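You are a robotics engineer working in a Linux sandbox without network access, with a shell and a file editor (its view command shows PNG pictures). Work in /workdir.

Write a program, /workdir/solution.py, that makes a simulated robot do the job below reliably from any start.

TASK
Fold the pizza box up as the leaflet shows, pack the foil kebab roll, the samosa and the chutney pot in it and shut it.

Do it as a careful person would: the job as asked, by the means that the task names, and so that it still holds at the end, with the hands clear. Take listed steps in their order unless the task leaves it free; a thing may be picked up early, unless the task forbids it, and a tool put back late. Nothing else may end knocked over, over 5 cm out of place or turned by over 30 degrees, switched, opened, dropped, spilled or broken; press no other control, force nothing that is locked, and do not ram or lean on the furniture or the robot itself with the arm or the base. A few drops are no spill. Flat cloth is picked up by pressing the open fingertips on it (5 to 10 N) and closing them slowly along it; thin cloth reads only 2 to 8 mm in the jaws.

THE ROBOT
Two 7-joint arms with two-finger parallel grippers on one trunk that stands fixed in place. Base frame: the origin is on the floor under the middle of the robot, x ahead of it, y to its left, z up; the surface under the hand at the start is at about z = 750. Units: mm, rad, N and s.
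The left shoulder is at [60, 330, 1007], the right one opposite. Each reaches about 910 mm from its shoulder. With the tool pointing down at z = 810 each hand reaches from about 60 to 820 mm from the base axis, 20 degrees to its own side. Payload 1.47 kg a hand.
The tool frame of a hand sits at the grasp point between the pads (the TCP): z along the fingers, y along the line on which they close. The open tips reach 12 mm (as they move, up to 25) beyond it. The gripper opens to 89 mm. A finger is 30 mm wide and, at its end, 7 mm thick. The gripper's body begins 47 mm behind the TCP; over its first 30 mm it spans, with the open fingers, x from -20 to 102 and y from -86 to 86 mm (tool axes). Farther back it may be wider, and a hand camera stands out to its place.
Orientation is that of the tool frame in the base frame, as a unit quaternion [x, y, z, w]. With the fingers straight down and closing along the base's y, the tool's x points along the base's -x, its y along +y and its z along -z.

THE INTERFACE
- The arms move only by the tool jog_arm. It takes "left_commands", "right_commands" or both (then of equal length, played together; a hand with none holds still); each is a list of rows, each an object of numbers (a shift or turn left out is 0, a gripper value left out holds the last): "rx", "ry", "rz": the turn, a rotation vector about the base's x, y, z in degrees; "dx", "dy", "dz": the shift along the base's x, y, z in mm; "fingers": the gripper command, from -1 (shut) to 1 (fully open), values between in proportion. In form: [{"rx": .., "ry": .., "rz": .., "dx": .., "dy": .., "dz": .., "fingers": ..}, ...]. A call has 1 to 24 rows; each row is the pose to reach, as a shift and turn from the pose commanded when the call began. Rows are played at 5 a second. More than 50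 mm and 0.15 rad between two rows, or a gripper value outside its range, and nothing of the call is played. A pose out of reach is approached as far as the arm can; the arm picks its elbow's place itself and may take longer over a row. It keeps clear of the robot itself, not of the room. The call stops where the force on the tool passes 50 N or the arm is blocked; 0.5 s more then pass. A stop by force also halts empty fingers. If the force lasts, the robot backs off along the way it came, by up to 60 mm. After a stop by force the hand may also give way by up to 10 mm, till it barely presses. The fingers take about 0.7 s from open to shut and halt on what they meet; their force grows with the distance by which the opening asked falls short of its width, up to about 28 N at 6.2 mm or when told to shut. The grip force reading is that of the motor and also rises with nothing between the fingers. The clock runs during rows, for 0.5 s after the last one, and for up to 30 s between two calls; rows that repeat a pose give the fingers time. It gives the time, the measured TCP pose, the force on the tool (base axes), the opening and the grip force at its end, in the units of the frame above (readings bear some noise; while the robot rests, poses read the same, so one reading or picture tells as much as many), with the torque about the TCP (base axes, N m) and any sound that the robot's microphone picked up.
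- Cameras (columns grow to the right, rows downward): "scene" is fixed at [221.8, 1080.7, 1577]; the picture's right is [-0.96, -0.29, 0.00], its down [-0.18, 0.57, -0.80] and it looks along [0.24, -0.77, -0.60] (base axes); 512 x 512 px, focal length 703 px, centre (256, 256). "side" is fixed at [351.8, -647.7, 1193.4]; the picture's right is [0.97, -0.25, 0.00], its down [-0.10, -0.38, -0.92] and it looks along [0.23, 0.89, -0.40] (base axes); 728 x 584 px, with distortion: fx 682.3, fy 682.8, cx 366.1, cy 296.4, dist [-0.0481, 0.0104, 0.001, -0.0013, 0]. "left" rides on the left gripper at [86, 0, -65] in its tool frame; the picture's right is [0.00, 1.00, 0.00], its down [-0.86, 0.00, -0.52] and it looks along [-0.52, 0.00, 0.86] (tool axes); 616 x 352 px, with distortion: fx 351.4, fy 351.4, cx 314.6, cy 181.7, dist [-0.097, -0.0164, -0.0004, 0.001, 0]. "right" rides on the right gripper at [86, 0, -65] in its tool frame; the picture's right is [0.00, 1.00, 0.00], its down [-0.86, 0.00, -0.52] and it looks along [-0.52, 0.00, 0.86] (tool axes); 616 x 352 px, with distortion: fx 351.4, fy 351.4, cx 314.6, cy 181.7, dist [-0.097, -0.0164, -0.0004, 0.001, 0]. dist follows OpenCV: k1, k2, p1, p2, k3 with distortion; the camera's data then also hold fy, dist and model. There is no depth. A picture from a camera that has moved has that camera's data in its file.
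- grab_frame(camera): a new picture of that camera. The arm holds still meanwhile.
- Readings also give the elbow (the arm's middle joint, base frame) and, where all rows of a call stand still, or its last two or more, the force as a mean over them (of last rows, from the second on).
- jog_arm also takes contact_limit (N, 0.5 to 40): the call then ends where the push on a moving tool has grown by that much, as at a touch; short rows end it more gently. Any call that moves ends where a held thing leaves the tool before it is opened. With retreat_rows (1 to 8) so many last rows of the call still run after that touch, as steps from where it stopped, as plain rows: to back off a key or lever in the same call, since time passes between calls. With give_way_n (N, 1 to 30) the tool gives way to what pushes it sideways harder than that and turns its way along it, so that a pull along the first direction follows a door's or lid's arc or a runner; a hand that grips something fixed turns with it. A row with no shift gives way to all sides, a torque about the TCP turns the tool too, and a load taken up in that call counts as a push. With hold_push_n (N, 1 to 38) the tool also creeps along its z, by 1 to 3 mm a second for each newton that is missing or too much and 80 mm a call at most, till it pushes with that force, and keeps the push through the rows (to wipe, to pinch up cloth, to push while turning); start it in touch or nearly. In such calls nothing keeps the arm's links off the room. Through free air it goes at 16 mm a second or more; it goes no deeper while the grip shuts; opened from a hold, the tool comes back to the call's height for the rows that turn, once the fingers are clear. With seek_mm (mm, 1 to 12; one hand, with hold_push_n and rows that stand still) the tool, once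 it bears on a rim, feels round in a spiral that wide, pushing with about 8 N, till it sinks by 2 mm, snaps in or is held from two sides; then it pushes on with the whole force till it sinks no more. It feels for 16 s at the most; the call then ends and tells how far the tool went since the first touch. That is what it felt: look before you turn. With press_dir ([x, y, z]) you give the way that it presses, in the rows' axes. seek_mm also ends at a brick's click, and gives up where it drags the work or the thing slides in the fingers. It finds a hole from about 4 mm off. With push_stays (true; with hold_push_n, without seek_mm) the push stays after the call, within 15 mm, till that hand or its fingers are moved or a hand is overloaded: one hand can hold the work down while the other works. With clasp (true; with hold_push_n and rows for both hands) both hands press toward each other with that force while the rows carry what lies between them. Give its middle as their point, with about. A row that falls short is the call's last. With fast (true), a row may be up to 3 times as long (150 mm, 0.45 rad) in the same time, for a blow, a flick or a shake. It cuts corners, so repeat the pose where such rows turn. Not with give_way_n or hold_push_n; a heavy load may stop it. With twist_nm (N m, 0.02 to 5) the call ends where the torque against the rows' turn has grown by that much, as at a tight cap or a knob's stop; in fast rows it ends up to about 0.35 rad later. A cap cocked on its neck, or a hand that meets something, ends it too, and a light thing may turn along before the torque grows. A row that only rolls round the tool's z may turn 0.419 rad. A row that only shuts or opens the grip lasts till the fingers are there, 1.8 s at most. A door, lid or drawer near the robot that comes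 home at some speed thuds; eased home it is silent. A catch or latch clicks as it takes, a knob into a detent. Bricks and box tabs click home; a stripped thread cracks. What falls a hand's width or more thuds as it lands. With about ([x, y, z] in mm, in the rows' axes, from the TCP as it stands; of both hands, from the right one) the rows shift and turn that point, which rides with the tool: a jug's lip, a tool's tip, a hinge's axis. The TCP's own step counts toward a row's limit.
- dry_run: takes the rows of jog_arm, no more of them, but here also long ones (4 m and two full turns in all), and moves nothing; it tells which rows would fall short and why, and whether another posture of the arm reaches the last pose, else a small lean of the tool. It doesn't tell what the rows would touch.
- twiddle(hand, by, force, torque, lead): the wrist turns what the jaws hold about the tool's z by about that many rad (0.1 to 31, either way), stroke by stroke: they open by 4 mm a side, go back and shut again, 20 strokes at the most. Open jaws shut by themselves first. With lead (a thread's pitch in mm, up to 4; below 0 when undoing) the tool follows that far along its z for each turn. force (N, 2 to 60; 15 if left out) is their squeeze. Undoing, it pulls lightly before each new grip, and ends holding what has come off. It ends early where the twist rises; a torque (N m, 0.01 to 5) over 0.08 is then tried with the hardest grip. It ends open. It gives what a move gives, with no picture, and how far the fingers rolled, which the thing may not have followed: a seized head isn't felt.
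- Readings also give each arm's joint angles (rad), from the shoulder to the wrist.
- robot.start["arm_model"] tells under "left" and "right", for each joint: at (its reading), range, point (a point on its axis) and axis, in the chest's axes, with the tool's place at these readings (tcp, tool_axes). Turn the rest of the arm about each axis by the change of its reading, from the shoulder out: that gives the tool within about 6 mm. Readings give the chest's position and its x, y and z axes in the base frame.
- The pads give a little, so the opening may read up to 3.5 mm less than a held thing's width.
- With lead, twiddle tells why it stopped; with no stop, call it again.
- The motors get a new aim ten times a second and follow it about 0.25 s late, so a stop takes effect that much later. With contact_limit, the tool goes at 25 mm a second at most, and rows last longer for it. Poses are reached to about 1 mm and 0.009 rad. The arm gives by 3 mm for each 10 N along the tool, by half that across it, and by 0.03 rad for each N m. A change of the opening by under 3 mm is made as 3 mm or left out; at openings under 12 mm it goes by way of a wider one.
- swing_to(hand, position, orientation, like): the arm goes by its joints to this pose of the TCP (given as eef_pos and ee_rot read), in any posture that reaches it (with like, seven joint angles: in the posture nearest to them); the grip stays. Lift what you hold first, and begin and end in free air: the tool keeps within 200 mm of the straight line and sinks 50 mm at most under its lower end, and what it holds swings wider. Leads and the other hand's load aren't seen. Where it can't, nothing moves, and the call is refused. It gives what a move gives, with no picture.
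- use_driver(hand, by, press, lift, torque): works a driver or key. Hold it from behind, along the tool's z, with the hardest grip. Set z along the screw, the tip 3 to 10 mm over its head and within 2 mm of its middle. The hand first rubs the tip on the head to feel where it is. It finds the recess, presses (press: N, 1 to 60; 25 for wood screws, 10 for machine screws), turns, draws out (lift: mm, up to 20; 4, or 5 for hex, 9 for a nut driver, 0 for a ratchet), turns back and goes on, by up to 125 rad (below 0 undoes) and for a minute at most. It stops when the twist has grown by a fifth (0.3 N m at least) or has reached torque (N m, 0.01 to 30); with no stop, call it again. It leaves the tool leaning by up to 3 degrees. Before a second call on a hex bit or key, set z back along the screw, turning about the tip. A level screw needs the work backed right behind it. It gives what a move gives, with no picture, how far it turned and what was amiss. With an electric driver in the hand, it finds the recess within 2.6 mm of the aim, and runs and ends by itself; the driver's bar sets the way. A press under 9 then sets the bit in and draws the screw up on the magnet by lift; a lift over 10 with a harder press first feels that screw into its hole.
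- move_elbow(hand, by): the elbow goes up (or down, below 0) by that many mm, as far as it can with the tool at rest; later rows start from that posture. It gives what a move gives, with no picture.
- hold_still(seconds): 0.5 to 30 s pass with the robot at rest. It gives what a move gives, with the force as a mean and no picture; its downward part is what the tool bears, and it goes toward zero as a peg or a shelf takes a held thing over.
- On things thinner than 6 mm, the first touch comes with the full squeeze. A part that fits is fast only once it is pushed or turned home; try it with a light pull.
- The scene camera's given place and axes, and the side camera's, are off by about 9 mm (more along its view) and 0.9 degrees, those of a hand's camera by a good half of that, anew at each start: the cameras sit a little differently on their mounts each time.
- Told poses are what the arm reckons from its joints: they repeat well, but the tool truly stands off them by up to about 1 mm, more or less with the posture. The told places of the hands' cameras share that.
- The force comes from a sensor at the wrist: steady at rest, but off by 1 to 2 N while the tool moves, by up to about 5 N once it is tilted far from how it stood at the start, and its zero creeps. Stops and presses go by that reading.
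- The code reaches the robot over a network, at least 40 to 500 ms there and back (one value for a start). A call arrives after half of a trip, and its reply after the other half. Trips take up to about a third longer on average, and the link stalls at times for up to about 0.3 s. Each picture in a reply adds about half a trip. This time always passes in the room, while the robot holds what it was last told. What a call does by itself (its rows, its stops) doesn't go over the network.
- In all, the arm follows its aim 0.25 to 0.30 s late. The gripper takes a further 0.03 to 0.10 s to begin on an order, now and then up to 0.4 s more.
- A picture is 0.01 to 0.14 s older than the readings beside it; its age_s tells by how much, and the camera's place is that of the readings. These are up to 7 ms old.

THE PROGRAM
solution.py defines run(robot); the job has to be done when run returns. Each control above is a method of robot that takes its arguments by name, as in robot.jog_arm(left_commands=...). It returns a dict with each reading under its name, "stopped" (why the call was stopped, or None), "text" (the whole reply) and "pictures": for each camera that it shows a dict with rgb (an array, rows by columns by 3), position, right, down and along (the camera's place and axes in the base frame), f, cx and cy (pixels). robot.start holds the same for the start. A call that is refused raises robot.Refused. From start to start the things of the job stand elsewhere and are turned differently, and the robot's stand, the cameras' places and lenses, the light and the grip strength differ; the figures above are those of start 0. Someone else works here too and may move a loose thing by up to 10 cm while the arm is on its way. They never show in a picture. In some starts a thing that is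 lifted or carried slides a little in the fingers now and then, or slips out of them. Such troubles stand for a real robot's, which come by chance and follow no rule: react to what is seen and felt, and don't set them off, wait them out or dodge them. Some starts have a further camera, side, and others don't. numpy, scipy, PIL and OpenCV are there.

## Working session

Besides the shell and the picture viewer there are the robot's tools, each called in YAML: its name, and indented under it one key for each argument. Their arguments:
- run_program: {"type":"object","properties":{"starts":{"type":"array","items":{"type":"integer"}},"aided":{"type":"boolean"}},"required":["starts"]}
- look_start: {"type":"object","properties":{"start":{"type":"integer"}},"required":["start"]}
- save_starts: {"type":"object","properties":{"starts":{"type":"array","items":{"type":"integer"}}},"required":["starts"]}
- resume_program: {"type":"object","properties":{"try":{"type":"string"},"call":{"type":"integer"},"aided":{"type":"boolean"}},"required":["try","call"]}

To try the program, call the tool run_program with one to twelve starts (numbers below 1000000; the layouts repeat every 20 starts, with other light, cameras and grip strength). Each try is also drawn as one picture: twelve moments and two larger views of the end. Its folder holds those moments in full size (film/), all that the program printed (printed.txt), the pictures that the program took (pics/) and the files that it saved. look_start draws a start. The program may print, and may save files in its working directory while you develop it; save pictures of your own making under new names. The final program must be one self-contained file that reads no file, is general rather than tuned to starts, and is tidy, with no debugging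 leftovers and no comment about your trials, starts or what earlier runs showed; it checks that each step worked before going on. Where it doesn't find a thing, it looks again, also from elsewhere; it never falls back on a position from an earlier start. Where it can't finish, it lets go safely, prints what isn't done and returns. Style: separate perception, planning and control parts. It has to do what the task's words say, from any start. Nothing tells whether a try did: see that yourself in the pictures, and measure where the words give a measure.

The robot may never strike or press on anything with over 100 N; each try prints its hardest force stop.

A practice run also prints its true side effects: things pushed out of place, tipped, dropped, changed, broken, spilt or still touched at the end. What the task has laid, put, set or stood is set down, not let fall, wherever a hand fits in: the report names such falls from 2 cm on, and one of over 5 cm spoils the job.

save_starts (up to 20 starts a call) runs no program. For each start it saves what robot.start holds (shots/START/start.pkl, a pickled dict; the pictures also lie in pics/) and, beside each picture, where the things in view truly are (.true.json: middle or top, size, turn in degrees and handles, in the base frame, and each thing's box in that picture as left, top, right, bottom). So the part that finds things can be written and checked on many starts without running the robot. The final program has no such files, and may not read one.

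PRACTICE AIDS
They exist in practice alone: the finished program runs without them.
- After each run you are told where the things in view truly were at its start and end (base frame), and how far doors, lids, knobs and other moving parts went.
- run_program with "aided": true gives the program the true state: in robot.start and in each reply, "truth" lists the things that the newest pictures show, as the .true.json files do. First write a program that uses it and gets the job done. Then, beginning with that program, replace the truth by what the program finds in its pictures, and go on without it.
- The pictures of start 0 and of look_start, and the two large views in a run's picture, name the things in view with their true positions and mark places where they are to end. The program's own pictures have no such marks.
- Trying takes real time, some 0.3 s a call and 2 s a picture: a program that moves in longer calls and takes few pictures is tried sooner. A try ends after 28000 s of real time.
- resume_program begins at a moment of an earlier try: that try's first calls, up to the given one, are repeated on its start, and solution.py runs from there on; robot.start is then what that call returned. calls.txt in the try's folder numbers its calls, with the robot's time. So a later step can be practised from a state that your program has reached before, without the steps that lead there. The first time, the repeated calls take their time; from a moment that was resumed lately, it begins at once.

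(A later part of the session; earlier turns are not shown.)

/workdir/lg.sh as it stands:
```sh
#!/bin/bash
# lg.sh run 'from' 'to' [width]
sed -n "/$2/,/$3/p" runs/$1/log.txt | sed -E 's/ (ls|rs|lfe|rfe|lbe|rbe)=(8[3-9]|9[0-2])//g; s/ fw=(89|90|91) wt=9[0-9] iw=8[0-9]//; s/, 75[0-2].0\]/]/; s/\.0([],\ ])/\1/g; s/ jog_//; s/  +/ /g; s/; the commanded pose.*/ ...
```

run_program:
  starts: [40,43,45,48,54,56,51,58]
  aided: true

```text
start 40: the program ran to its end; ended at 1293 s after 747 calls; force stops 0; side effects: kebab roll was dropped, not set down; samosa was dropped, not set down; foil kebab roll was let fall 7 cm into its place; samosa was let fall 6 cm into its place; picture: runs/078_start40/film.png
truly, at the start (base frame, mm): pizza box middle [503.0, 51.0, 751.0], turned 15.0 degrees; foil kebab roll middle [725.0, 146.0, 764.0], turned -95.0 degrees; pizza box inside top [503.0, 52.0, 753.0], turned 15.0 degrees; samosa middle [682.0, 258.0, 764.0], turned 103.0 degrees; chutney pot middle [718.0, -86.0, 764.0], turned -30.0 degrees; pizza box lid middle [441.0, 284.0, 751.0], turned to 0.0 degrees (shut 90.0, open 0.0); pizza box right lid wing middle [544.0, 315.0, 751.0], turned to 0.0 degrees (shut 90.0, open 0.0); pizza box lid flap middle [411.0, 393.0, 751.0], turned to 0.0 degrees (shut 90.0, open 0.0); pizza box left lid wing middle [336.0, 259.0, 751.0], turned to 0.0 degrees (shut 90.0, open 0.0); pizza box back wall middle [471.0, 170.0, 751.0], turned to -0.0 degrees (shut 90.0, open 0.0); toothpick holder middle [429.0, -161.0, 764.0], turned -46.0 degrees; holder cap middle [405.0, -184.0, 764.0], turned -49.0 degrees; pizza box right back ear middle [585.0, 200.0, 751.0], turned to 0.0 degrees (shut 90.0, open 0.0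); pizza box left back ear middle [357.0, 138.0, 751.0], turned to 0.0 degrees (shut 90.0, open 0.0); pizza box left front ear middle [421.0, -98.0, 751.0], turned to -0.0 degrees (shut 90.0, open 0.0); pizza box inner wall middle [551.0, -126.0, 751.0], turned to -0.0 degrees (shut 90.0, open 0.0)
truly, at the end (base frame, mm): pizza box middle [496.0, 60.0, 751.0], turned 24.0 degrees; foil kebab roll middle [525.0, 89.0, 767.0], turned -64.0 degrees; pizza box inside top [495.0, 62.0, 753.0], turned 24.0 degrees; samosa middle [532.0, 147.0, 776.0], turned -68.0 degrees; chutney pot middle [718.0, -86.0, 764.0], turned -30.0 degrees; pizza box lid flap middle [375.0, 331.0, 872.0], turned to 98.5 degrees (shut 90.0, open 0.0); pizza box left lid wing middle [312.0, 223.0, 829.0], turned to 46.3 degrees (shut 90.0, open 0.0); pizza box lid middle [403.0, 267.0, 814.0], turned to -1.2 degrees (shut 90.0, open 0.0); pizza box right lid wing middle [497.0, 305.0, 830.0], turned to 49.3 degrees (shut 90.0, open 0.0); holder cap middle [405.0, -184.0, 764.0], turned -49.0 degrees; jug lid middle [632.0, -402.0, 970.0], turned 28.0 degrees; curry plate middle [446.0, -317.0, 764.0], turned -50.0 degrees; toothpick holder middle [429.0, -161.0, 764.0], turned -46.0 degrees; pizza box back wall middle [447.0, 170.0, 763.0], turned to 26.5 degrees (shut 90.0, open 0.0); pizza box left back ear middle [400.0, 122.0, 778.0], turned to 85.8 degrees (shut 90.0, open 0.0); pizza box right back ear middle [514.0, 173.0, 778.0], turned to 83.9 degrees (shut 90.0, open 0.0)
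truly, parts that move: pizza box lid turns from 90 (shut) to 0 (open) degrees: 0 at the start, -1.2 to 1.3 on the way, -1.2 at the end; pizza box right lid wing turns from 90 (shut) to 0 (open) degrees: 0 at the start, 0 to 97.8 on the way, 49.3 at the end; pizza box lid flap turns from 90 (shut) to 0 (open) degrees: 0 at the start, 0 to 170.1 on the way, 98.5 at the end; pizza box left lid wing turns from 90 (shut) to 0 (open) degrees: 0 at the start, 0 to 95.1 on the way, 46.3 at the end; pizza box back wall turns from 90 (shut) to 0 (open) degrees: -0 at the start, -0.2 to 76.2 on the way, 26.5 at the end; pizza box right back ear turns from 90 (shut) to 0 (open) degrees: 0 at the start, -76 to 149.4 on the way, 83.9 at the end; pizza box left back ear turns from 90 (shut) to 0 (open) degrees: 0 at the start, -75.8 to 152.4 on the way, 85.8 at the end; pizza box left front ear turns from 90 (shut) to 0 (open) degrees: -0 at the start, -75.9 to 153.8 on the way, 89.6 at the end
Setback in the step 'pack the foil kebab roll': test drop
Setback in the step 'pack the foil kebab roll': stopped in row 5 (left hand): the force on the tool changed by as much as was asked; the commanded pose now lies on the row's line, as far along as the tool got
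Setback in the step 'pack the samosa': test drop
Setback in the step 'pack the samosa': the samosa was lost from sight
Setback in the step 'pack the samosa': the samosa was lost from sight
Setback in the step 'pack the samosa': the samosa was lost from sight
Not done: pack the samosa; pack the chutney pot; shut the lid

start 43: the program ran to its end; ended at 973 s after 538 calls; force stops 0; side effects: kebab roll was dropped, not set down; foil kebab roll was let fall 6 cm into its place; picture: runs/078_start43/film.png
truly, at the start (base frame, mm): pizza box middle [467.0, 147.0, 751.0], turned 5.0 degrees; foil kebab roll middle [679.0, 23.0, 764.0], turned -110.0 degrees; pizza box inside top [467.0, 149.0, 753.0], turned 5.0 degrees; samosa middle [681.0, 179.0, 764.0], turned -5.0 degrees; chutney pot middle [599.0, -90.0, 764.0], turned -178.0 degrees; pizza box back wall middle [456.0, 270.0, 751.0], turned to 0.0 degrees (shut 90.0, open 0.0); pizza box lid middle [445.0, 388.0, 751.0], turned to 0.0 degrees (shut 90.0, open 0.0); pizza box left back ear middle [338.0, 259.0, 751.0], turned to 0.0 degrees (shut 90.0, open 0.0); pizza box left lid wing middle [337.0, 381.0, 751.0], turned to 0.0 degrees (shut 90.0, open 0.0); pizza box right back ear middle [574.0, 280.0, 751.0], turned to 0.0 degrees (shut 90.0, open 0.0); pizza box right lid wing middle [552.0, 401.0, 751.0], turned to 0.0 degrees (shut 90.0, open 0.0); pizza box left side middle [349.0, 137.0, 751.0], turned to 0.0 degrees (shut 90.0, open 0.0); pizza box left front ear middle [361.0, 15.0, 751.0], turned to 0.0 degrees (shut 90.0, open 0.0); pizza box lid flap middle [435.0, 501.0, 751.0], turned to 0.0 degrees (shut 90.0, open 0.0); pizza box inner wall middle [484.0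, -34.0, 751.0], turned to -0.0 degrees (shut 90.0, open 0.0); toothpick holder middle [379.0, -211.0, 764.0], turned -46.0 degrees
truly, at the end (base frame, mm): pizza box middle [417.0, -43.0, 751.0], turned 8.0 degrees; foil kebab roll middle [481.0, -11.0, 771.0], turned -84.0 degrees; pizza box inside top [417.0, -42.0, 753.0], turned 8.0 degrees; samosa middle [681.0, 179.0, 764.0], turned -5.0 degrees; chutney pot middle [599.0, -90.0, 764.0], turned -178.0 degrees; pizza box lid flap middle [376.0, 253.0, 869.0], turned to 99.1 degrees (shut 90.0, open 0.0); pizza box left lid wing middle [286.0, 165.0, 828.0], turned to 46.1 degrees (shut 90.0, open 0.0); pizza box lid middle [386.0, 182.0, 812.0], turned to -1.4 degrees (shut 90.0, open 0.0); holder cap middle [354.0, -234.0, 764.0], turned -49.0 degrees; pizza box wall top middle [430.0, -136.0, 804.0], turned to 93.5 degrees (shut 90.0, open 0.0); toothpick holder middle [379.0, -211.0, 764.0], turned -46.0 degrees; jug lid middle [582.0, -452.0, 970.0], turned 28.0 degrees; pizza box right lid wing middle [486.0, 193.0, 829.0], turned to 50.0 degrees (shut 90.0, open 0.0); pizza box left front ear middle [368.0, -144.0, 778.0], turned to 89.6 degrees (shut 90.0, open 0.0); curry plate middle [396.0, -367.0, 764.0], turned -50.0 degrees; pizza box front wall middle [431.0, -139.0, 778.0], turned to 89.5 degrees (shut 90.0, open 0.0)
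truly, parts that move: pizza box back wall turns from 90 (shut) to 0 (open) degrees: 0 at the start, -0.1 to 73 on the way, 25.8 at the end; pizza box lid turns from 90 (shut) to 0 (open) degrees: 0 at the start, -1.4 to 3.5 on the way, -1.4 at the end; pizza box left back ear turns from 90 (shut) to 0 (open) degrees: 0 at the start, -74.8 to 149.6 on the way, 84.7 at the end; pizza box left lid wing turns from 90 (shut) to 0 (open) degrees: 0 at the start, 0 to 94.1 on the way, 46.1 at the end; pizza box right back ear turns from 90 (shut) to 0 (open) degrees: 0 at the start, -76.6 to 152.2 on the way, 85.8 at the end; pizza box right lid wing turns from 90 (shut) to 0 (open) degrees: 0 at the start, 0 to 95.5 on the way, 50 at the end; pizza box left side turns from 90 (shut) to 0 (open) degrees: 0 at the start, 0 to 159.9 on the way, 89.7 at the end; pizza box left front ear turns from 90 (shut) to 0 (open) degrees: 0 at the start, -74.8 to 153.8 on the way, 89.6 at the end
Setback in the step 'pack the foil kebab roll': test drop
Setback in the step 'pack the foil kebab roll': the foil kebab roll was lost from sight
Setback in the step 'pack the foil kebab roll': the foil kebab roll was lost from sight
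Setback in the step 'pack the foil kebab roll': the foil kebab roll was lost from sight
Not done: pack the foil kebab roll; pack the samosa; pack the chutney pot; shut the lid

start 45: the program ran to its end; ended at 1156 s after 636 calls; force stops 0; side effects: foil kebab roll was let fall 5 cm into its place; picture: runs/078_start45/film.png
truly, at the start (base frame, mm): pizza box middle [582.0, 154.0, 751.0], turned 32.0 degrees; foil kebab roll middle [801.0, 7.0, 764.0], turned -83.0 degrees; pizza box inside top [581.0, 155.0, 753.0], turned 32.0 degrees; samosa middle [788.0, 146.0, 764.0], turned 152.0 degrees; chutney pot middle [665.0, -122.0, 764.0], turned -65.0 degrees; toothpick holder middle [479.0, -211.0, 764.0], turned -46.0 degrees; holder cap middle [455.0, -234.0, 764.0], turned -49.0 degrees; pizza box left back ear middle [416.0, 194.0, 751.0], turned to 0.0 degrees (shut 90.0, open 0.0); pizza box left lid wing middle [359.0, 303.0, 751.0], turned to 0.0 degrees (shut 90.0, open 0.0); pizza box back wall middle [516.0, 258.0, 751.0], turned to 0.0 degrees (shut 90.0, open 0.0); pizza box left side middle [482.0, 91.0, 751.0], turned to 0.0 degrees (shut 90.0, open 0.0); pizza box left front ear middle [547.0, -13.0, 751.0], turned to -0.0 degrees (shut 90.0, open 0.0); pizza box lid middle [452.0, 358.0, 751.0], turned to 0.0 degrees (shut 90.0, open 0.0); peach saucer middle [645.0, -245.0, 761.0], turned -90.0 degrees; curry plate middle [496.0, -367.0, 764.0], turned -50.0 degrees; pizza box right back ear middle [616.0, 321.0, 751.0], turned to 0.0 degrees (shut 90.0, open 0.0)
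truly, at the end (base frame, mm): pizza box middle [543.0, 93.0, 751.0], turned 20.0 degrees; foil kebab roll middle [586.0, 105.0, 771.0], turned -60.0 degrees; pizza box inside top [543.0, 95.0, 753.0], turned 20.0 degrees; samosa middle [788.0, 146.0, 764.0], turned 152.0 degrees; chutney pot middle [665.0, -122.0, 764.0], turned -65.0 degrees; pizza box lid flap middle [442.0, 372.0, 872.0], turned to 99.8 degrees (shut 90.0, open 0.0); pizza box left lid wing middle [372.0, 268.0, 830.0], turned to 46.7 degrees (shut 90.0, open 0.0); pizza box lid middle [466.0, 306.0, 815.0], turned to -1.1 degrees (shut 90.0, open 0.0); holder cap middle [455.0, -234.0, 764.0], turned -49.0 degrees; pizza box right lid wing middle [562.0, 337.0, 831.0], turned to 49.1 degrees (shut 90.0, open 0.0); toothpick holder middle [479.0, -211.0, 764.0], turned -46.0 degrees; pizza box left back ear middle [452.0, 162.0, 778.0], turned to 85.2 degrees (shut 90.0, open 0.0); curry plate middle [496.0, -367.0, 764.0], turned -50.0 degrees; pizza box back wall middle [502.0, 206.0, 763.0], turned to 26.7 degrees (shut 90.0, open 0.0); jug lid middle [682.0, -452.0, 970.0], turned 28.0 degrees; pizza box right back ear middle [569.0, 203.0, 778.0], turned to 86.6 degrees (shut 90.0, open 0.0)
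truly, parts that move: pizza box left back ear turns from 90 (shut) to 0 (open) degrees: 0 at the start, -75.8 to 151.5 on the way, 85.2 at the end; pizza box left lid wing turns from 90 (shut) to 0 (open) degrees: 0 at the start, -1.2 to 94.9 on the way, 46.7 at the end; pizza box back wall turns from 90 (shut) to 0 (open) degrees: 0 at the start, -0.2 to 75.2 on the way, 26.7 at the end; pizza box left side turns from 90 (shut) to 0 (open) degrees: 0 at the start, 0 to 160.2 on the way, 90 at the end; pizza box left front ear turns from 90 (shut) to 0 (open) degrees: -0 at the start, -75.8 to 151.8 on the way, 89.6 at the end; pizza box lid turns from 90 (shut) to 0 (open) degrees: 0 at the start, -1.1 to 1.5 on the way, -1.1 at the end; pizza box right back ear turns from 90 (shut) to 0 (open) degrees: 0 at the start, -76.4 to 152.7 on the way, 86.6 at the end; pizza box wall top turns from 90 (shut) to 0 (open) degrees: -0 at the start, -0 to 98.1 on the way, 93.3 at the end
Setback in the step 'fold one side up': the box was not made out
Setback in the step 'pack the foil kebab roll': test drop
Setback in the step 'pack the foil kebab roll': the foil kebab roll was lost from sight
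Setback in the step 'pack the foil kebab roll': stopped in row 5 (left hand): the force on the tool changed by as much as was asked; the commanded pose now lies on the row's line, as far along as the tool got
Setback in the step 'pack the foil kebab roll': the foil kebab roll is not in the fingers
Not done: pack the foil kebab roll; pack the samosa; pack the chutney pot; shut the lid

start 48: the program ran to its end; ended at 1343 s after 770 calls; force stops 0; side effects: none; picture: runs/078_start48/film.png
truly, at the start (base frame, mm): pizza box middle [491.0, -8.0, 751.0], turned -5.0 degrees; foil kebab roll middle [718.0, 53.0, 764.0], turned -102.0 degrees; pizza box inside top [492.0, -6.0, 753.0], turned -5.0 degrees; samosa middle [730.0, 182.0, 764.0], turned -40.0 degrees; chutney pot middle [715.0, -194.0, 764.0], turned 100.0 degrees; pizza box left back ear middle [384.0, 124.0, 751.0], turned to 0.0 degrees (shut 90.0, open 0.0); pizza box left lid wing middle [405.0, 245.0, 751.0], turned to 0.0 degrees (shut 90.0, open 0.0); pizza box back wall middle [502.0, 115.0, 751.0], turned to 0.0 degrees (shut 90.0, open 0.0); pizza box lid middle [512.0, 232.0, 751.0], turned to 0.0 degrees (shut 90.0, open 0.0); toothpick holder middle [429.0, -261.0, 764.0], turned -46.0 degrees; holder cap middle [404.0, -284.0, 764.0], turned -49.0 degrees; pizza box inner wall middle [476.0, -190.0, 751.0], turned to -0.0 degrees (shut 90.0, open 0.0); pizza box wall top middle [478.0, -161.0, 751.0], turned to -0.0 degrees (shut 90.0, open 0.0); pizza box front wall middle [481.0, -131.0, 751.0], turned to -0.0 degrees (shut 90.0, open 0.0); pizza box left front ear middle [363.0, -120.0, 751.0], turned to -0.0 degrees (shut 90.0, open 0.0); pizza box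 left side middle [374.0, 2.0, 751.0], turned to 0.0 degrees (shut 90.0, open 0.0)
truly, at the end (base frame, mm): pizza box middle [482.0, 5.0, 751.0], turned 12.0 degrees; foil kebab roll middle [517.0, 34.0, 767.0], turned -79.0 degrees; pizza box inside top [482.0, 7.0, 753.0], turned 12.0 degrees; samosa middle [404.0, 37.0, 771.0], turned -78.0 degrees; chutney pot middle [715.0, -194.0, 764.0], turned 100.0 degrees; pizza box lid flap middle [421.0, 302.0, 861.0], turned to 98.4 degrees (shut 90.0, open 0.0); pizza box left lid wing middle [337.0, 208.0, 823.0], turned to 46.0 degrees (shut 90.0, open 0.0); pizza box lid middle [436.0, 231.0, 808.0], turned to -1.7 degrees (shut 90.0, open 0.0); holder cap middle [404.0, -284.0, 764.0], turned -49.0 degrees; toothpick holder middle [429.0, -261.0, 764.0], turned -46.0 degrees; pizza box right lid wing middle [535.0, 248.0, 824.0], turned to 50.1 degrees (shut 90.0, open 0.0); pizza box left front ear middle [439.0, -99.0, 778.0], turned to 89.6 degrees (shut 90.0, open 0.0); curry plate middle [446.0, -417.0, 764.0], turned -50.0 degrees; pizza box wall top middle [501.0, -86.0, 804.0], turned to 93.5 degrees (shut 90.0, open 0.0); pizza box front wall middle [501.0, -89.0, 778.0], turned to 89.5 degrees (shut 90.0, open 0.0); jug lid middle [632.0, -502.0, 970.0], turned 28.0 degrees
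truly, parts that move: pizza box left back ear turns from 90 (shut) to 0 (open) degrees: 0 at the start, -75 to 152.1 on the way, 85.6 at the end; pizza box left lid wing turns from 90 (shut) to 0 (open) degrees: 0 at the start, 0 to 93.9 on the way, 46 at the end; pizza box back wall turns from 90 (shut) to 0 (open) degrees: 0 at the start, -0.2 to 74.1 on the way, 24 at the end; pizza box lid turns from 90 (shut) to 0 (open) degrees: 0 at the start, -1.7 to 4.6 on the way, -1.7 at the end; pizza box inner wall turns from 90 (shut) to 0 (open) degrees: -0 at the start, -0 to 110.2 on the way, 85.7 at the end; pizza box wall top turns from 90 (shut) to 0 (open) degrees: -0 at the start, -0 to 98 on the way, 93.5 at the end; pizza box front wall turns from 90 (shut) to 0 (open) degrees: -0 at the start, -0.1 to 90.6 on the way, 89.5 at the end; pizza box left front ear turns from 90 (shut) to 0 (open) degrees: -0 at the start, -75.1 to 154 on the way, 89.6 at the end
Setback in the step 'pack the foil kebab roll': test drop
Setback in the step 'pack the samosa': test drop
Setback in the step 'pack the samosa': the box has been moved
Setback in the step 'pack the samosa': the box was not made out
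Setback in the step 'pack the samosa': the box has been moved
Not done: pack the samosa; pack the chutney pot; shut the lid

start 54: the program ran to its end; ended at 1308 s after 666 calls; force stops 0; side effects: samosa was dropped, not set down; samosa was let fall 6 cm into its place; picture: runs/078_start54/film.png
truly, at the start (base frame, mm): pizza box middle [439.0, -134.0, 751.0], turned 19.0 degrees; foil kebab roll middle [678.0, -57.0, 764.0], turned -90.0 degrees; pizza box inside top [438.0, -133.0, 753.0], turned 19.0 degrees; samosa middle [635.0, 132.0, 764.0], turned 44.0 degrees; chutney pot middle [671.0, -293.0, 764.0], turned 99.0 degrees; pizza box right lid wing middle [461.0, 132.0, 751.0], turned to 0.0 degrees (shut 90.0, open 0.0); pizza box lid middle [360.0, 94.0, 751.0], turned to 0.0 degrees (shut 90.0, open 0.0); pizza box right back ear middle [511.0, 20.0, 751.0], turned to 0.0 degrees (shut 90.0, open 0.0); pizza box back wall middle [399.0, -18.0, 751.0], turned to -0.0 degrees (shut 90.0, open 0.0); pizza box lid flap middle [323.0, 201.0, 751.0], turned to 0.0 degrees (shut 90.0, open 0.0); pizza box left lid wing middle [257.0, 62.0, 751.0], turned to 0.0 degrees (shut 90.0, open 0.0); pizza box left front ear middle [367.0, -288.0, 751.0], turned to -0.0 degrees (shut 90.0, open 0.0); toothpick holder middle [379.0, -361.0, 764.0], turned -46.0 degrees; pizza box front wall middle [479.0, -251.0, 751.0], turned to -0.0 degrees (shut 90.0, open 0.0); pizza box left side middle [327.0, -173.0, 751.0], turned to 0.0 degrees (shut 90.0, open 0.0); holder cap middle [354.0, -384.0, 764.0], turned -49.0 degrees
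truly, at the end (base frame, mm): pizza box middle [414.0, -43.0, 751.0], turned 8.0 degrees; foil kebab roll middle [449.0, -23.0, 767.0], turned -82.0 degrees; pizza box inside top [413.0, -41.0, 753.0], turned 8.0 degrees; samosa middle [443.0, 45.0, 777.0], turned -171.0 degrees; chutney pot middle [671.0, -293.0, 764.0], turned 99.0 degrees; pizza box lid flap middle [373.0, 249.0, 874.0], turned to 100.5 degrees (shut 90.0, open 0.0); pizza box left lid wing middle [283.0, 164.0, 832.0], turned to 47.3 degrees (shut 90.0, open 0.0); pizza box lid middle [382.0, 181.0, 816.0], turned to -1.0 degrees (shut 90.0, open 0.0); pizza box wall top middle [427.0, -135.0, 804.0], turned to 93.6 degrees (shut 90.0, open 0.0); pizza box right lid wing middle [483.0, 191.0, 832.0], turned to 49.4 degrees (shut 90.0, open 0.0); pizza box left front ear middle [365.0, -144.0, 778.0], turned to 89.6 degrees (shut 90.0, open 0.0); toothpick holder middle [379.0, -361.0, 764.0], turned -46.0 degrees; holder cap middle [354.0, -384.0, 764.0], turned -49.0 degrees; pizza box front wall middle [427.0, -139.0, 778.0], turned to 89.5 degrees (shut 90.0, open 0.0); pizza box inner wall middle [426.0, -132.0, 778.0], turned to 85.6 degrees (shut 90.0, open 0.0); pizza box right front ear middle [488.0, -127.0, 778.0], turned to 89.6 degrees (shut 90.0, open 0.0)
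truly, parts that move: pizza box right lid wing turns from 90 (shut) to 0 (open) degrees: 0 at the start, 0 to 97.2 on the way, 49.4 at the end; pizza box lid turns from 90 (shut) to 0 (open) degrees: 0 at the start, -1 to 1 on the way, -1 at the end; pizza box right back ear turns from 90 (shut) to 0 (open) degrees: 0 at the start, -77 to 149.8 on the way, 84.1 at the end; pizza box back wall turns from 90 (shut) to 0 (open) degrees: -0 at the start, -0.1 to 76.3 on the way, 27.2 at the end; pizza box lid flap turns from 90 (shut) to 0 (open) degrees: 0 at the start, 0 to 171.7 on the way, 100.5 at the end; pizza box left lid wing turns from 90 (shut) to 0 (open) degrees: 0 at the start, 0 to 94.9 on the way, 47.3 at the end; pizza box left front ear turns from 90 (shut) to 0 (open) degrees: -0 at the start, -73.7 to 151.8 on the way, 89.6 at the end; pizza box front wall turns from 90 (shut) to 0 (open) degrees: -0 at the start, -0.1 to 90.5 on the way, 89.5 at the end
Setback in the step 'fold the other side up': swing_to was refused: it found no way there; nothing moved
Setback in the step 'pack the foil kebab roll': test drop
Setback in the step 'pack the samosa': test drop
Setback in the step 'pack the samosa': stopped in row 7 (right hand): the force on the tool changed by as much as was asked; the commanded pose now lies on the row's line, as far along as the tool got
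Setback in the step 'pack the samosa': stopped in row 7 (right hand): the force on the tool changed by as much as was asked; the commanded pose now lies on the row's line, as far along as the tool got
Setback in the step 'pack the samosa': stopped in row 7 (right hand): the force on the tool changed by as much as was asked; the commanded pose now lies on the row's line, as far along as the tool got
Not done: pack the samosa; pack the chutney pot; shut the lid

start 56: the program ran to its end; ended at 958 s after 563 calls; force stops 0; side effects: kebab roll broken; foil kebab roll was let fall 3 cm into its place; picture: runs/078_start56/film.png
truly, at the start (base frame, mm): pizza box middle [477.0, -36.0, 751.0], turned 24.0 degrees; foil kebab roll middle [684.0, -3.0, 764.0], turned 77.0 degrees; pizza box inside top [476.0, -35.0, 753.0], turned 24.0 degrees; samosa middle [639.0, 243.0, 764.0], turned 158.0 degrees; chutney pot middle [695.0, -126.0, 764.0], turned -148.0 degrees; tumbler middle [630.0, 395.0, 796.0], turned -90.0 degrees; pizza box right lid wing middle [477.0, 231.0, 751.0], turned to 0.0 degrees (shut 90.0, open 0.0); pizza box right back ear middle [536.0, 124.0, 751.0], turned to 0.0 degrees (shut 90.0, open 0.0); pizza box left front ear middle [418.0, -196.0, 751.0], turned to -0.0 degrees (shut 90.0, open 0.0); toothpick holder middle [379.0, -261.0, 764.0], turned -46.0 degrees; mug middle [765.0, 375.0, 797.0], turned 110.0 degrees; holder cap middle [354.0, -284.0, 764.0], turned -49.0 degrees; pizza box front wall middle [527.0, -149.0, 751.0], turned to -0.0 degrees (shut 90.0, open 0.0); pizza box wall top middle [539.0, -176.0, 751.0], turned to -0.0 degrees (shut 90.0, open 0.0); pizza box left side middle [369.0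, -84.0, 751.0], turned to 0.0 degrees (shut 90.0, open 0.0); pizza box inner wall middle [550.0, -203.0, 751.0], turned to -0.0 degrees (shut 90.0, open 0.0)
truly, at the end (base frame, mm): pizza box middle [415.0, -45.0, 751.0], turned 8.0 degrees; foil kebab roll middle [673.0, -52.0, 764.0], turned 47.0 degrees; pizza box inside top [415.0, -43.0, 753.0], turned 8.0 degrees; samosa middle [639.0, 243.0, 764.0], turned 158.0 degrees; chutney pot middle [695.0, -126.0, 764.0], turned -148.0 degrees; pizza box lid flap middle [374.0, 249.0, 872.0], turned to 99.6 degrees (shut 90.0, open 0.0); pizza box left lid wing middle [283.0, 163.0, 830.0], turned to 46.0 degrees (shut 90.0, open 0.0); pizza box lid middle [383.0, 180.0, 814.0], turned to -0.9 degrees (shut 90.0, open 0.0); holder cap middle [354.0, -284.0, 764.0], turned -49.0 degrees; toothpick holder middle [379.0, -261.0, 764.0], turned -46.0 degrees; pizza box wall top middle [428.0, -137.0, 804.0], turned to 93.2 degrees (shut 90.0, open 0.0); pizza box right lid wing middle [483.0, 190.0, 830.0], turned to 50.0 degrees (shut 90.0, open 0.0); pizza box left front ear middle [366.0, -146.0, 778.0], turned to 89.6 degrees (shut 90.0, open 0.0); pizza box front wall middle [428.0, -141.0, 778.0], turned to 89.5 degrees (shut 90.0, open 0.0); pizza box inner wall middle [427.0, -134.0, 778.0], turned to 86.0 degrees (shut 90.0, open 0.0); curry plate middle [396.0, -417.0, 764.0], turned -50.0 degrees
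truly, parts that move: pizza box right lid wing turns from 90 (shut) to 0 (open) degrees: 0 at the start, 0 to 96.4 on the way, 50 at the end; pizza box right back ear turns from 90 (shut) to 0 (open) degrees: 0 at the start, -75 to 152.2 on the way, 85.5 at the end; pizza box left front ear turns from 90 (shut) to 0 (open) degrees: -0 at the start, -75.2 to 153.1 on the way, 89.6 at the end; pizza box front wall turns from 90 (shut) to 0 (open) degrees: -0 at the start, -0 to 90.6 on the way, 89.5 at the end; pizza box wall top turns from 90 (shut) to 0 (open) degrees: -0 at the start, -0 to 97.9 on the way, 93.2 at the end; pizza box left side turns from 90 (shut) to 0 (open) degrees: 0 at the start, 0 to 160 on the way, 89.7 at the end; pizza box inner wall turns from 90 (shut) to 0 (open) degrees: -0 at the start, -0 to 109.5 on the way, 86 at the end; pizza box right front ear turns from 90 (shut) to 0 (open) degrees: -0 at the start, -75 to 150.3 on the way, 89.6 at the end
Setback in the step 'pack the foil kebab roll': the foil kebab roll is not in the fingers
Setback in the step 'pack the foil kebab roll': the foil kebab roll is not in the fingers
Setback in the step 'pack the foil kebab roll': the foil kebab roll is not in the fingers
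Setback in the step 'pack the foil kebab roll': the foil kebab roll is not in the fingers
Not done: pack the foil kebab roll; pack the samosa; pack the chutney pot; shut the lid

start 51: the program ran to its end; ended at 1456 s after 738 calls; force stops 0; side effects: pick holder was pushed out of place; chai saucer was pushed out of place; chutney pot was dropped, not set down; chutney pot was let fall 7 cm into its place; picture: runs/078_start51/film.png
truly, at the start (base frame, mm): pizza box middle [419.0, 198.0, 751.0], turned 11.0 degrees; foil kebab roll middle [636.0, 44.0, 764.0], turned 90.0 degrees; pizza box inside top [419.0, 200.0, 753.0], turned 11.0 degrees; samosa middle [635.0, 178.0, 764.0], turned -11.0 degrees; chutney pot middle [596.0, -63.0, 764.0], turned -40.0 degrees; pizza box inner wall middle [456.0, 19.0, 751.0], turned to -0.0 degrees (shut 90.0, open 0.0); pizza box wall top middle [450.0, 48.0, 751.0], turned to -0.0 degrees (shut 90.0, open 0.0); pizza box front wall middle [444.0, 77.0, 751.0], turned to -0.0 degrees (shut 90.0, open 0.0); peach saucer middle [495.0, -195.0, 761.0], turned -90.0 degrees; pizza box back wall middle [395.0, 319.0, 751.0], turned to 0.0 degrees (shut 90.0, open 0.0); pizza box left front ear middle [328.0, 55.0, 751.0], turned to -0.0 degrees (shut 90.0, open 0.0); toothpick holder middle [329.0, -161.0, 764.0], turned -46.0 degrees; pizza box right front ear middle [559.0, 101.0, 751.0], turned to -0.0 degrees (shut 90.0, open 0.0); pizza box lid middle [372.0, 435.0, 751.0], turned to 0.0 degrees (shut 90.0, open 0.0); pizza box left back ear middle [279.0, 295.0, 751.0], turned to 0.0 degrees (shut 90.0, open 0.0); pizza box right back ear middle [511.0, 342.0, 751.0], turned to 0.0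 degrees (shut 90.0, open 0.0)
truly, at the end (base frame, mm): pizza box middle [403.0, -43.0, 751.0], turned 6.0 degrees; foil kebab roll middle [438.0, -18.0, 767.0], turned 96.0 degrees; pizza box inside top [403.0, -41.0, 753.0], turned 6.0 degrees; samosa middle [366.0, -5.0, 767.0], turned -145.0 degrees; chutney pot middle [479.0, -98.0, 775.0], turned -105.0 degrees; pizza box lid flap middle [372.0, 256.0, 865.0], turned to 99.9 degrees (shut 90.0, open 0.0); jug lid middle [534.0, -408.0, 970.0], turned 26.0 degrees; pizza box left lid wing middle [279.0, 171.0, 826.0], turned to 47.7 degrees (shut 90.0, open 0.0); pizza box lid middle [379.0, 185.0, 810.0], turned to -1.4 degrees (shut 90.0, open 0.0); pizza box wall top middle [413.0, -136.0, 804.0], turned to 93.3 degrees (shut 90.0, open 0.0); toothpick holder middle [303.0, -197.0, 764.0], turned 100.0 degrees; pizza box right lid wing middle [480.0, 192.0, 827.0], turned to 50.3 degrees (shut 90.0, open 0.0); curry plate middle [343.0, -336.0, 764.0], turned -54.0 degrees; holder cap middle [270.0, -203.0, 764.0], turned 100.0 degrees; pizza box left front ear middle [351.0, -142.0, 778.0], turned to 89.6 degrees (shut 90.0, open 0.0); water jug middle [512.0, -420.0, 859.0], turned 26.0 degrees
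truly, parts that move: pizza box inner wall turns from 90 (shut) to 0 (open) degrees: -0 at the start, -0 to 109.4 on the way, 86 at the end; pizza box wall top turns from 90 (shut) to 0 (open) degrees: -0 at the start, -0 to 98.1 on the way, 93.3 at the end; pizza box front wall turns from 90 (shut) to 0 (open) degrees: -0 at the start, -0.1 to 90.6 on the way, 89.5 at the end; pizza box back wall turns from 90 (shut) to 0 (open) degrees: 0 at the start, -0.1 to 74.1 on the way, 24.9 at the end; pizza box left front ear turns from 90 (shut) to 0 (open) degrees: -0 at the start, -74.7 to 154.7 on the way, 89.6 at the end; pizza box right front ear turns from 90 (shut) to 0 (open) degrees: -0 at the start, -76 to 152 on the way, 89.6 at the end; pizza box lid turns from 90 (shut) to 0 (open) degrees: 0 at the start, -1.4 to 2.6 on the way, -1.4 at the end; pizza box left back ear turns from 90 (shut) to 0 (open) degrees: 0 at the start, -74.7 to 153.4 on the way, 86.7 at the end
Setback in the step 'pack the foil kebab roll': test drop
Setback in the step 'pack the samosa': test drop
Setback in the step 'pack the chutney pot': test drop
Setback in the step 'pack the chutney pot': the chutney pot is not in the fingers
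Setback in the step 'pack the chutney pot': the chutney pot is not in the fingers
Setback in the step 'pack the chutney pot': the chutney pot is not in the fingers
Not done: pack the chutney pot; shut the lid

start 58: the program ran to its end; ended at 1492 s after 769 calls; force stops 0; side effects: chutney pot was dropped, not set down; samosa was let fall 3 cm into its place; chutney pot was let fall 7 cm into its place; picture: runs/078_start58/film.png
truly, at the start (base frame, mm): pizza box middle [582.0, -84.0, 751.0], turned 23.0 degrees; foil kebab roll middle [781.0, -116.0, 764.0], turned 100.0 degrees; pizza box inside top [582.0, -82.0, 753.0], turned 23.0 degrees; samosa middle [757.0, 78.0, 764.0], turned -158.0 degrees; chutney pot middle [788.0, -232.0, 764.0], turned -94.0 degrees; pizza box lid middle [489.0, 139.0, 751.0], turned to 0.0 degrees (shut 90.0, open 0.0); pizza box left lid wing middle [389.0, 101.0, 751.0], turned to 0.0 degrees (shut 90.0, open 0.0); toothpick holder middle [479.0, -311.0, 764.0], turned -46.0 degrees; holder cap middle [454.0, -334.0, 764.0], turned -49.0 degrees; pizza box back wall middle [535.0, 30.0, 751.0], turned to -0.0 degrees (shut 90.0, open 0.0); pizza box left back ear middle [426.0, -16.0, 751.0], turned to 0.0 degrees (shut 90.0, open 0.0); pizza box lid flap middle [446.0, 244.0, 751.0], turned to 0.0 degrees (shut 90.0, open 0.0); pizza box left front ear middle [521.0, -242.0, 751.0], turned to -0.0 degrees (shut 90.0, open 0.0); pizza box right lid wing middle [588.0, 184.0, 751.0], turned to 0.0 degrees (shut 90.0, open 0.0); pizza box left side middle [473.0, -129.0, 751.0], turned to 0.0 degrees (shut 90.0, open 0.0); pizza box right back ear middle [644.0, 75.0, 751.0], turned to 0.0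 degrees (shut 90.0, open 0.0)
truly, at the end (base frame, mm): pizza box middle [530.0, 100.0, 751.0], turned 20.0 degrees; foil kebab roll middle [566.0, 128.0, 767.0], turned 93.0 degrees; pizza box inside top [529.0, 101.0, 753.0], turned 20.0 degrees; samosa middle [467.0, 132.0, 767.0], turned 35.0 degrees; chutney pot middle [511.0, 67.0, 767.0], turned 180.0 degrees; holder cap middle [454.0, -334.0, 764.0], turned -49.0 degrees; toothpick holder middle [479.0, -311.0, 764.0], turned -46.0 degrees; pizza box left back ear middle [439.0, 166.0, 778.0], turned to 90.0 degrees (shut 90.0, open 0.0); pizza box back wall middle [496.0, 190.0, 778.0], turned to 90.5 degrees (shut 90.0, open 0.0); pizza box right back ear middle [556.0, 209.0, 778.0], turned to 90.0 degrees (shut 90.0, open 0.0); curry plate middle [496.0, -467.0, 764.0], turned -50.0 degrees; pizza box lid middle [528.0, 104.0, 801.0], turned to 91.6 degrees (shut 90.0, open 0.0); pizza box left lid wing middle [447.0, 71.0, 780.0], turned to 88.1 degrees (shut 90.0, open 0.0); pizza box left side middle [444.0, 68.0, 778.0], turned to 89.9 degrees (shut 90.0, open 0.0); pizza box left front ear middle [504.0, -9.0, 778.0], turned to 89.6 degrees (shut 90.0, open 0.0)
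truly, parts that move: pizza box lid turns from 90 (shut) to 0 (open) degrees: 0 at the start, -1.3 to 91.6 on the way, 91.6 at the end; pizza box left lid wing turns from 90 (shut) to 0 (open) degrees: 0 at the start, -0.5 to 93.2 on the way, 88.1 at the end; pizza box back wall turns from 90 (shut) to 0 (open) degrees: -0 at the start, -0.1 to 90.5 on the way, 90.5 at the end; pizza box left back ear turns from 90 (shut) to 0 (open) degrees: 0 at the start, -74.9 to 152.3 on the way, 90 at the end; pizza box lid flap turns from 90 (shut) to 0 (open) degrees: 0 at the start, 0 to 169.6 on the way, 99.3 at the end; pizza box left front ear turns from 90 (shut) to 0 (open) degrees: -0 at the start, -74.9 to 152.3 on the way, 89.6 at the end; pizza box right lid wing turns from 90 (shut) to 0 (open) degrees: 0 at the start, 0 to 96.7 on the way, 88 at the end; pizza box left side turns from 90 (shut) to 0 (open) degrees: 0 at the start, 0 to 159.9 on the way, 89.9 at the end
Setback in the step 'pack the foil kebab roll': test drop
Setback in the step 'pack the samosa': test drop
Setback in the step 'pack the samosa': stopped in row 12 (right hand): the force on the tool changed by as much as was asked; the commanded pose now lies on the row's line, as far along as the tool got
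Setback in the step 'pack the chutney pot': test drop
The box is packed and shut.
```

```bash
cd /workdir && ./lg.sh 078_start56 'STEP pack the foil' 'FAILED' 150 | sed -E 's/ (ls|rs|lfe|rfe|lbe|rbe|fw|wt|iw|bw|l|lf|llw|rlw)=-?[0-9]+//g' | grep -v "^FIT" | sed -n 14,62p
```

```text
 # 466 806 swin l [ 330.7 330.1 1080.1] F[0.5 0.1 0.1] g0.0/22.6 [[415, -45] 8]
 # 467 809 swin r [668.5 -3.1 930.7] F[ 0.4 -0.1 0.2] g0.0/20.7 [[415, -45] 8]
FOOD 53 foil kebab roll s=0.70 [684. 1.] 79 ([684, -3, 764], 77, 0)
 # 469 811 r [668.7 0.8 836. ] F[ 0.2 -0.3 0.1] g57.7/0.1 [[415, -45] 8]
FOOD 54 foil kebab roll s=0.66 [683.5 -2.5] 79 ([684, -3, 764], 77, 0)
 # 471 812.3 r [668.5 -2.9 836.5] F[ 0.4 -0.1 0.2] g57.7/0 [[415, -45] 8]
 # 472 815 r [679. -2.6 787.7] F[ 0.4 -0.3 0.4] g57.7/0 [[415, -45] 8]
 # 473 816.4 r [680. -3.1 783.3] F[0.4 0. 0.2] g40.9/0.1 [[415, -45] 8]
 # 474 818 r [679.7 -2.8 782.3] F[ 0. -0.2 0.1] g30.4/1.1 [[415, -45] 8] stopped in row 1 (right hand): the held thing
 # 475 818.8 r [679.6 -2.8 782.4] F[ 0.1 -0.2 0.4] g30.4/1 [[415, -45] 8]
 # 476 820.1 r [678.9 -2.9 797. ] F[ 0.2 -0.2 -0.7] g30.4/0.9 [[415, -45] 8]
 # 477 821.3 r [676.7 -2.9 856.8] F[ 0.1 -0.4 0. ] g30.1/0 [[415, -45] 8]
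SETBACK the foil kebab roll is not in the fingers line [2149, 1949, 1985, 2172, 1658, 1648, 1631] ['logged', 'pack', 'transfer', 'carry_along', 'carry
 # 478 822.4 r [676.8 -2.9 857.3] F[ 0.3 -0.3 0. ] g44.0/0 [[415, -45] 8]
 # 479 823.8 r [676.2 -2.5 941. ] F[ 0. -0.3 0.1] g44.0/0 [[415, -45] 8]
 # 480 826.7 swin r [ 329.8 -269.9 1079.5] F[0.5 0.1 0.1] g44.0/0.1 [[415, -45] 8]
 # 481 827.9 l [ 330.6 330.2 1079.9] F[0.1 0.1 0.2] g0.0/22.4 r [ 329.9 -269.8 1080.3] F[ 0.2 -0.1 0.3] g0.0/22.6 [[415, -45] 8 llw=
 # 482 830.5 swin l [ 310.3 229.7 1120.3] F[-0.2 0.1 0. ] g0.0/22.7 [[415, -45] 8]
 # 483 833 swin r [ 310.1 -189.7 1119.9] F[ 0.4 -0.3 0.1] g0.0/22.6 [[415, -45] 8]
 # 486 836.9 swin l [ 641.1 200. 1089.4] F[ 0.3 -0.2 0.2] g0.0/22.9 [[415, -45] 8]
 # 487 840.1 swin r [ 640.4 -110.1 1090.2] F[ 0.5 -0.1 0. ] g0.0/22.4 [[415, -45] 8]
 # 490 842.7 swin l [ 521. 330.3 1089.6] F[ 0. 0. -0.2] g0.0/22.9 [[415, -45] 8]
 # 491 844.9 swin r [ 519.4 -230.5 1089.4] F[ 0.4 -0.4 -0.1] g0.0/22.9 [[415, -45] 8]
FOOD 60 foil kebab roll s=0.58 [681.5 -28.5] 68 ([683, -27, 764], 66, 0)
FOOD 60 samosa s=0.79 [639. 249.] 38 ([639, 243, 764], 158, 0)
FOOD 60 chutney pot s=0.87 [ 696.5 -126. ] 0 ([695, -126, 764], -148, 0)
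 # 494 850.2 swin l [ 330.8 330.2 1079.4] F[ 0.2 -0.3 0.1] g0.0/22.7 [[415, -45] 8]
 # 495 852.2 swin r [666.2 -28.1 930.4] F[ 0.4 -0.2 0.3] g0.0/22.8 [[415, -45] 8]
FOOD 61 foil kebab roll s=0.65 [680. -28.5] 70 ([683, -27, 764], 66, 0)
 # 497 854 r [665.3 -28.9 837.2] F[ 0.2 -0.2 0.2] g58.0/0 [[415, -45] 8]
FOOD 62 foil kebab roll s=0.70 [681. -29.] 63 ([683, -27, 764], 66, 0)
 # 499 855.3 r [665.4 -29.6 836.5] F[ 0.3 -0.2 0.2] g58.0/0.1 [[415, -45] 8]
 # 500 858 r [676.1 -28.9 787.9] F[ 0.2 -0.2 0.2] g58.0/0.1 [[415, -45] 8]
 # 501 859.4 r [677.3 -29.3 784. ] F[ 0.3 -0.3 0.3] g40.0/0 [[415, -45] 8]
 # 502 860.4 r [677.3 -29.3 784.2] F[ 0.4 -0.1 0.6] g30.4/1.4 [[415, -45] 8]
 # 503 861.5 r [676.7 -29.7 798.6] F[ 0.6 -0.2 -0.6] g30.7/1.6 [[415, -45] 8] stopped in row 3 (right hand): the held 
 # 504 862.6 hold [[415, -45] 8]
 # 505 863.5 r [676.5 -28.4 798.1] F[ 0.7 -0.3 0.6] g30.4/1.3 [[415, -45] 8]
 # 506 864.7 r [674. -29.2 856.2] F[ 0.3 -0.4 -0.1] g30.1/0.1 [[415, -45] 8]
SETBACK the foil kebab roll is not in the fingers line [2149, 1949, 1985, 2168, 1658, 1648, 1631] ['logged', 'pack', 'transfer', 'carry_along', 'carry
 # 507 865.8 r [674. -29.2 857.1] F[ 0.4 -0.3 0.1] g44.0/0.1 [[415, -45] 8]
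 # 508 867 r [673.4 -28.3 939.1] F[ 0.3 -0.3 -0.1] g44.0/0 [[415, -45] 8]
 # 509 869.6 swin r [ 329.4 -270. 1080. ] F[ 0.2 -0.3 0.3] g44.0/0.1 [[415, -45] 8]
 # 510 870.9 l [ 330.8 330.2 1079.7] F[-0.1 0.2 0. ] g0.0/22.8 r [ 329.6 -269.9 1080.3] F[ 0.2 -0.2 0.4] g0.0/22.8 [[415, -45] 8 llw
 # 511 873.4 swin l [ 310.7 229.7 1119.6] F[-0.1 -0.2 0. ] g0.0/22.8 [[415, -45] 8]
 # 512 876 swin r [ 309.9 -189.6 1120.4] F[ 0.2 -0.1 0.3] g0.0/23 [[415, -45] 8]
 # 515 879.6 swin l [ 640.8 199.6 1090.2] F[-0.4 -0.2 0. ] g0.0/22.7 [[415, -45] 8]
 # 516 882.9 swin r [ 640.1 -109.3 1090.7] F[ 0.3 -0.3 0.4] g0.0/22.4 [[415, -45] 8]
 # 519 885.6 swin l [ 520.2 330.4 1089.5] F[ 0.3 0.1 -0.2] g0.0/22.6 [[415, -45] 8]
```

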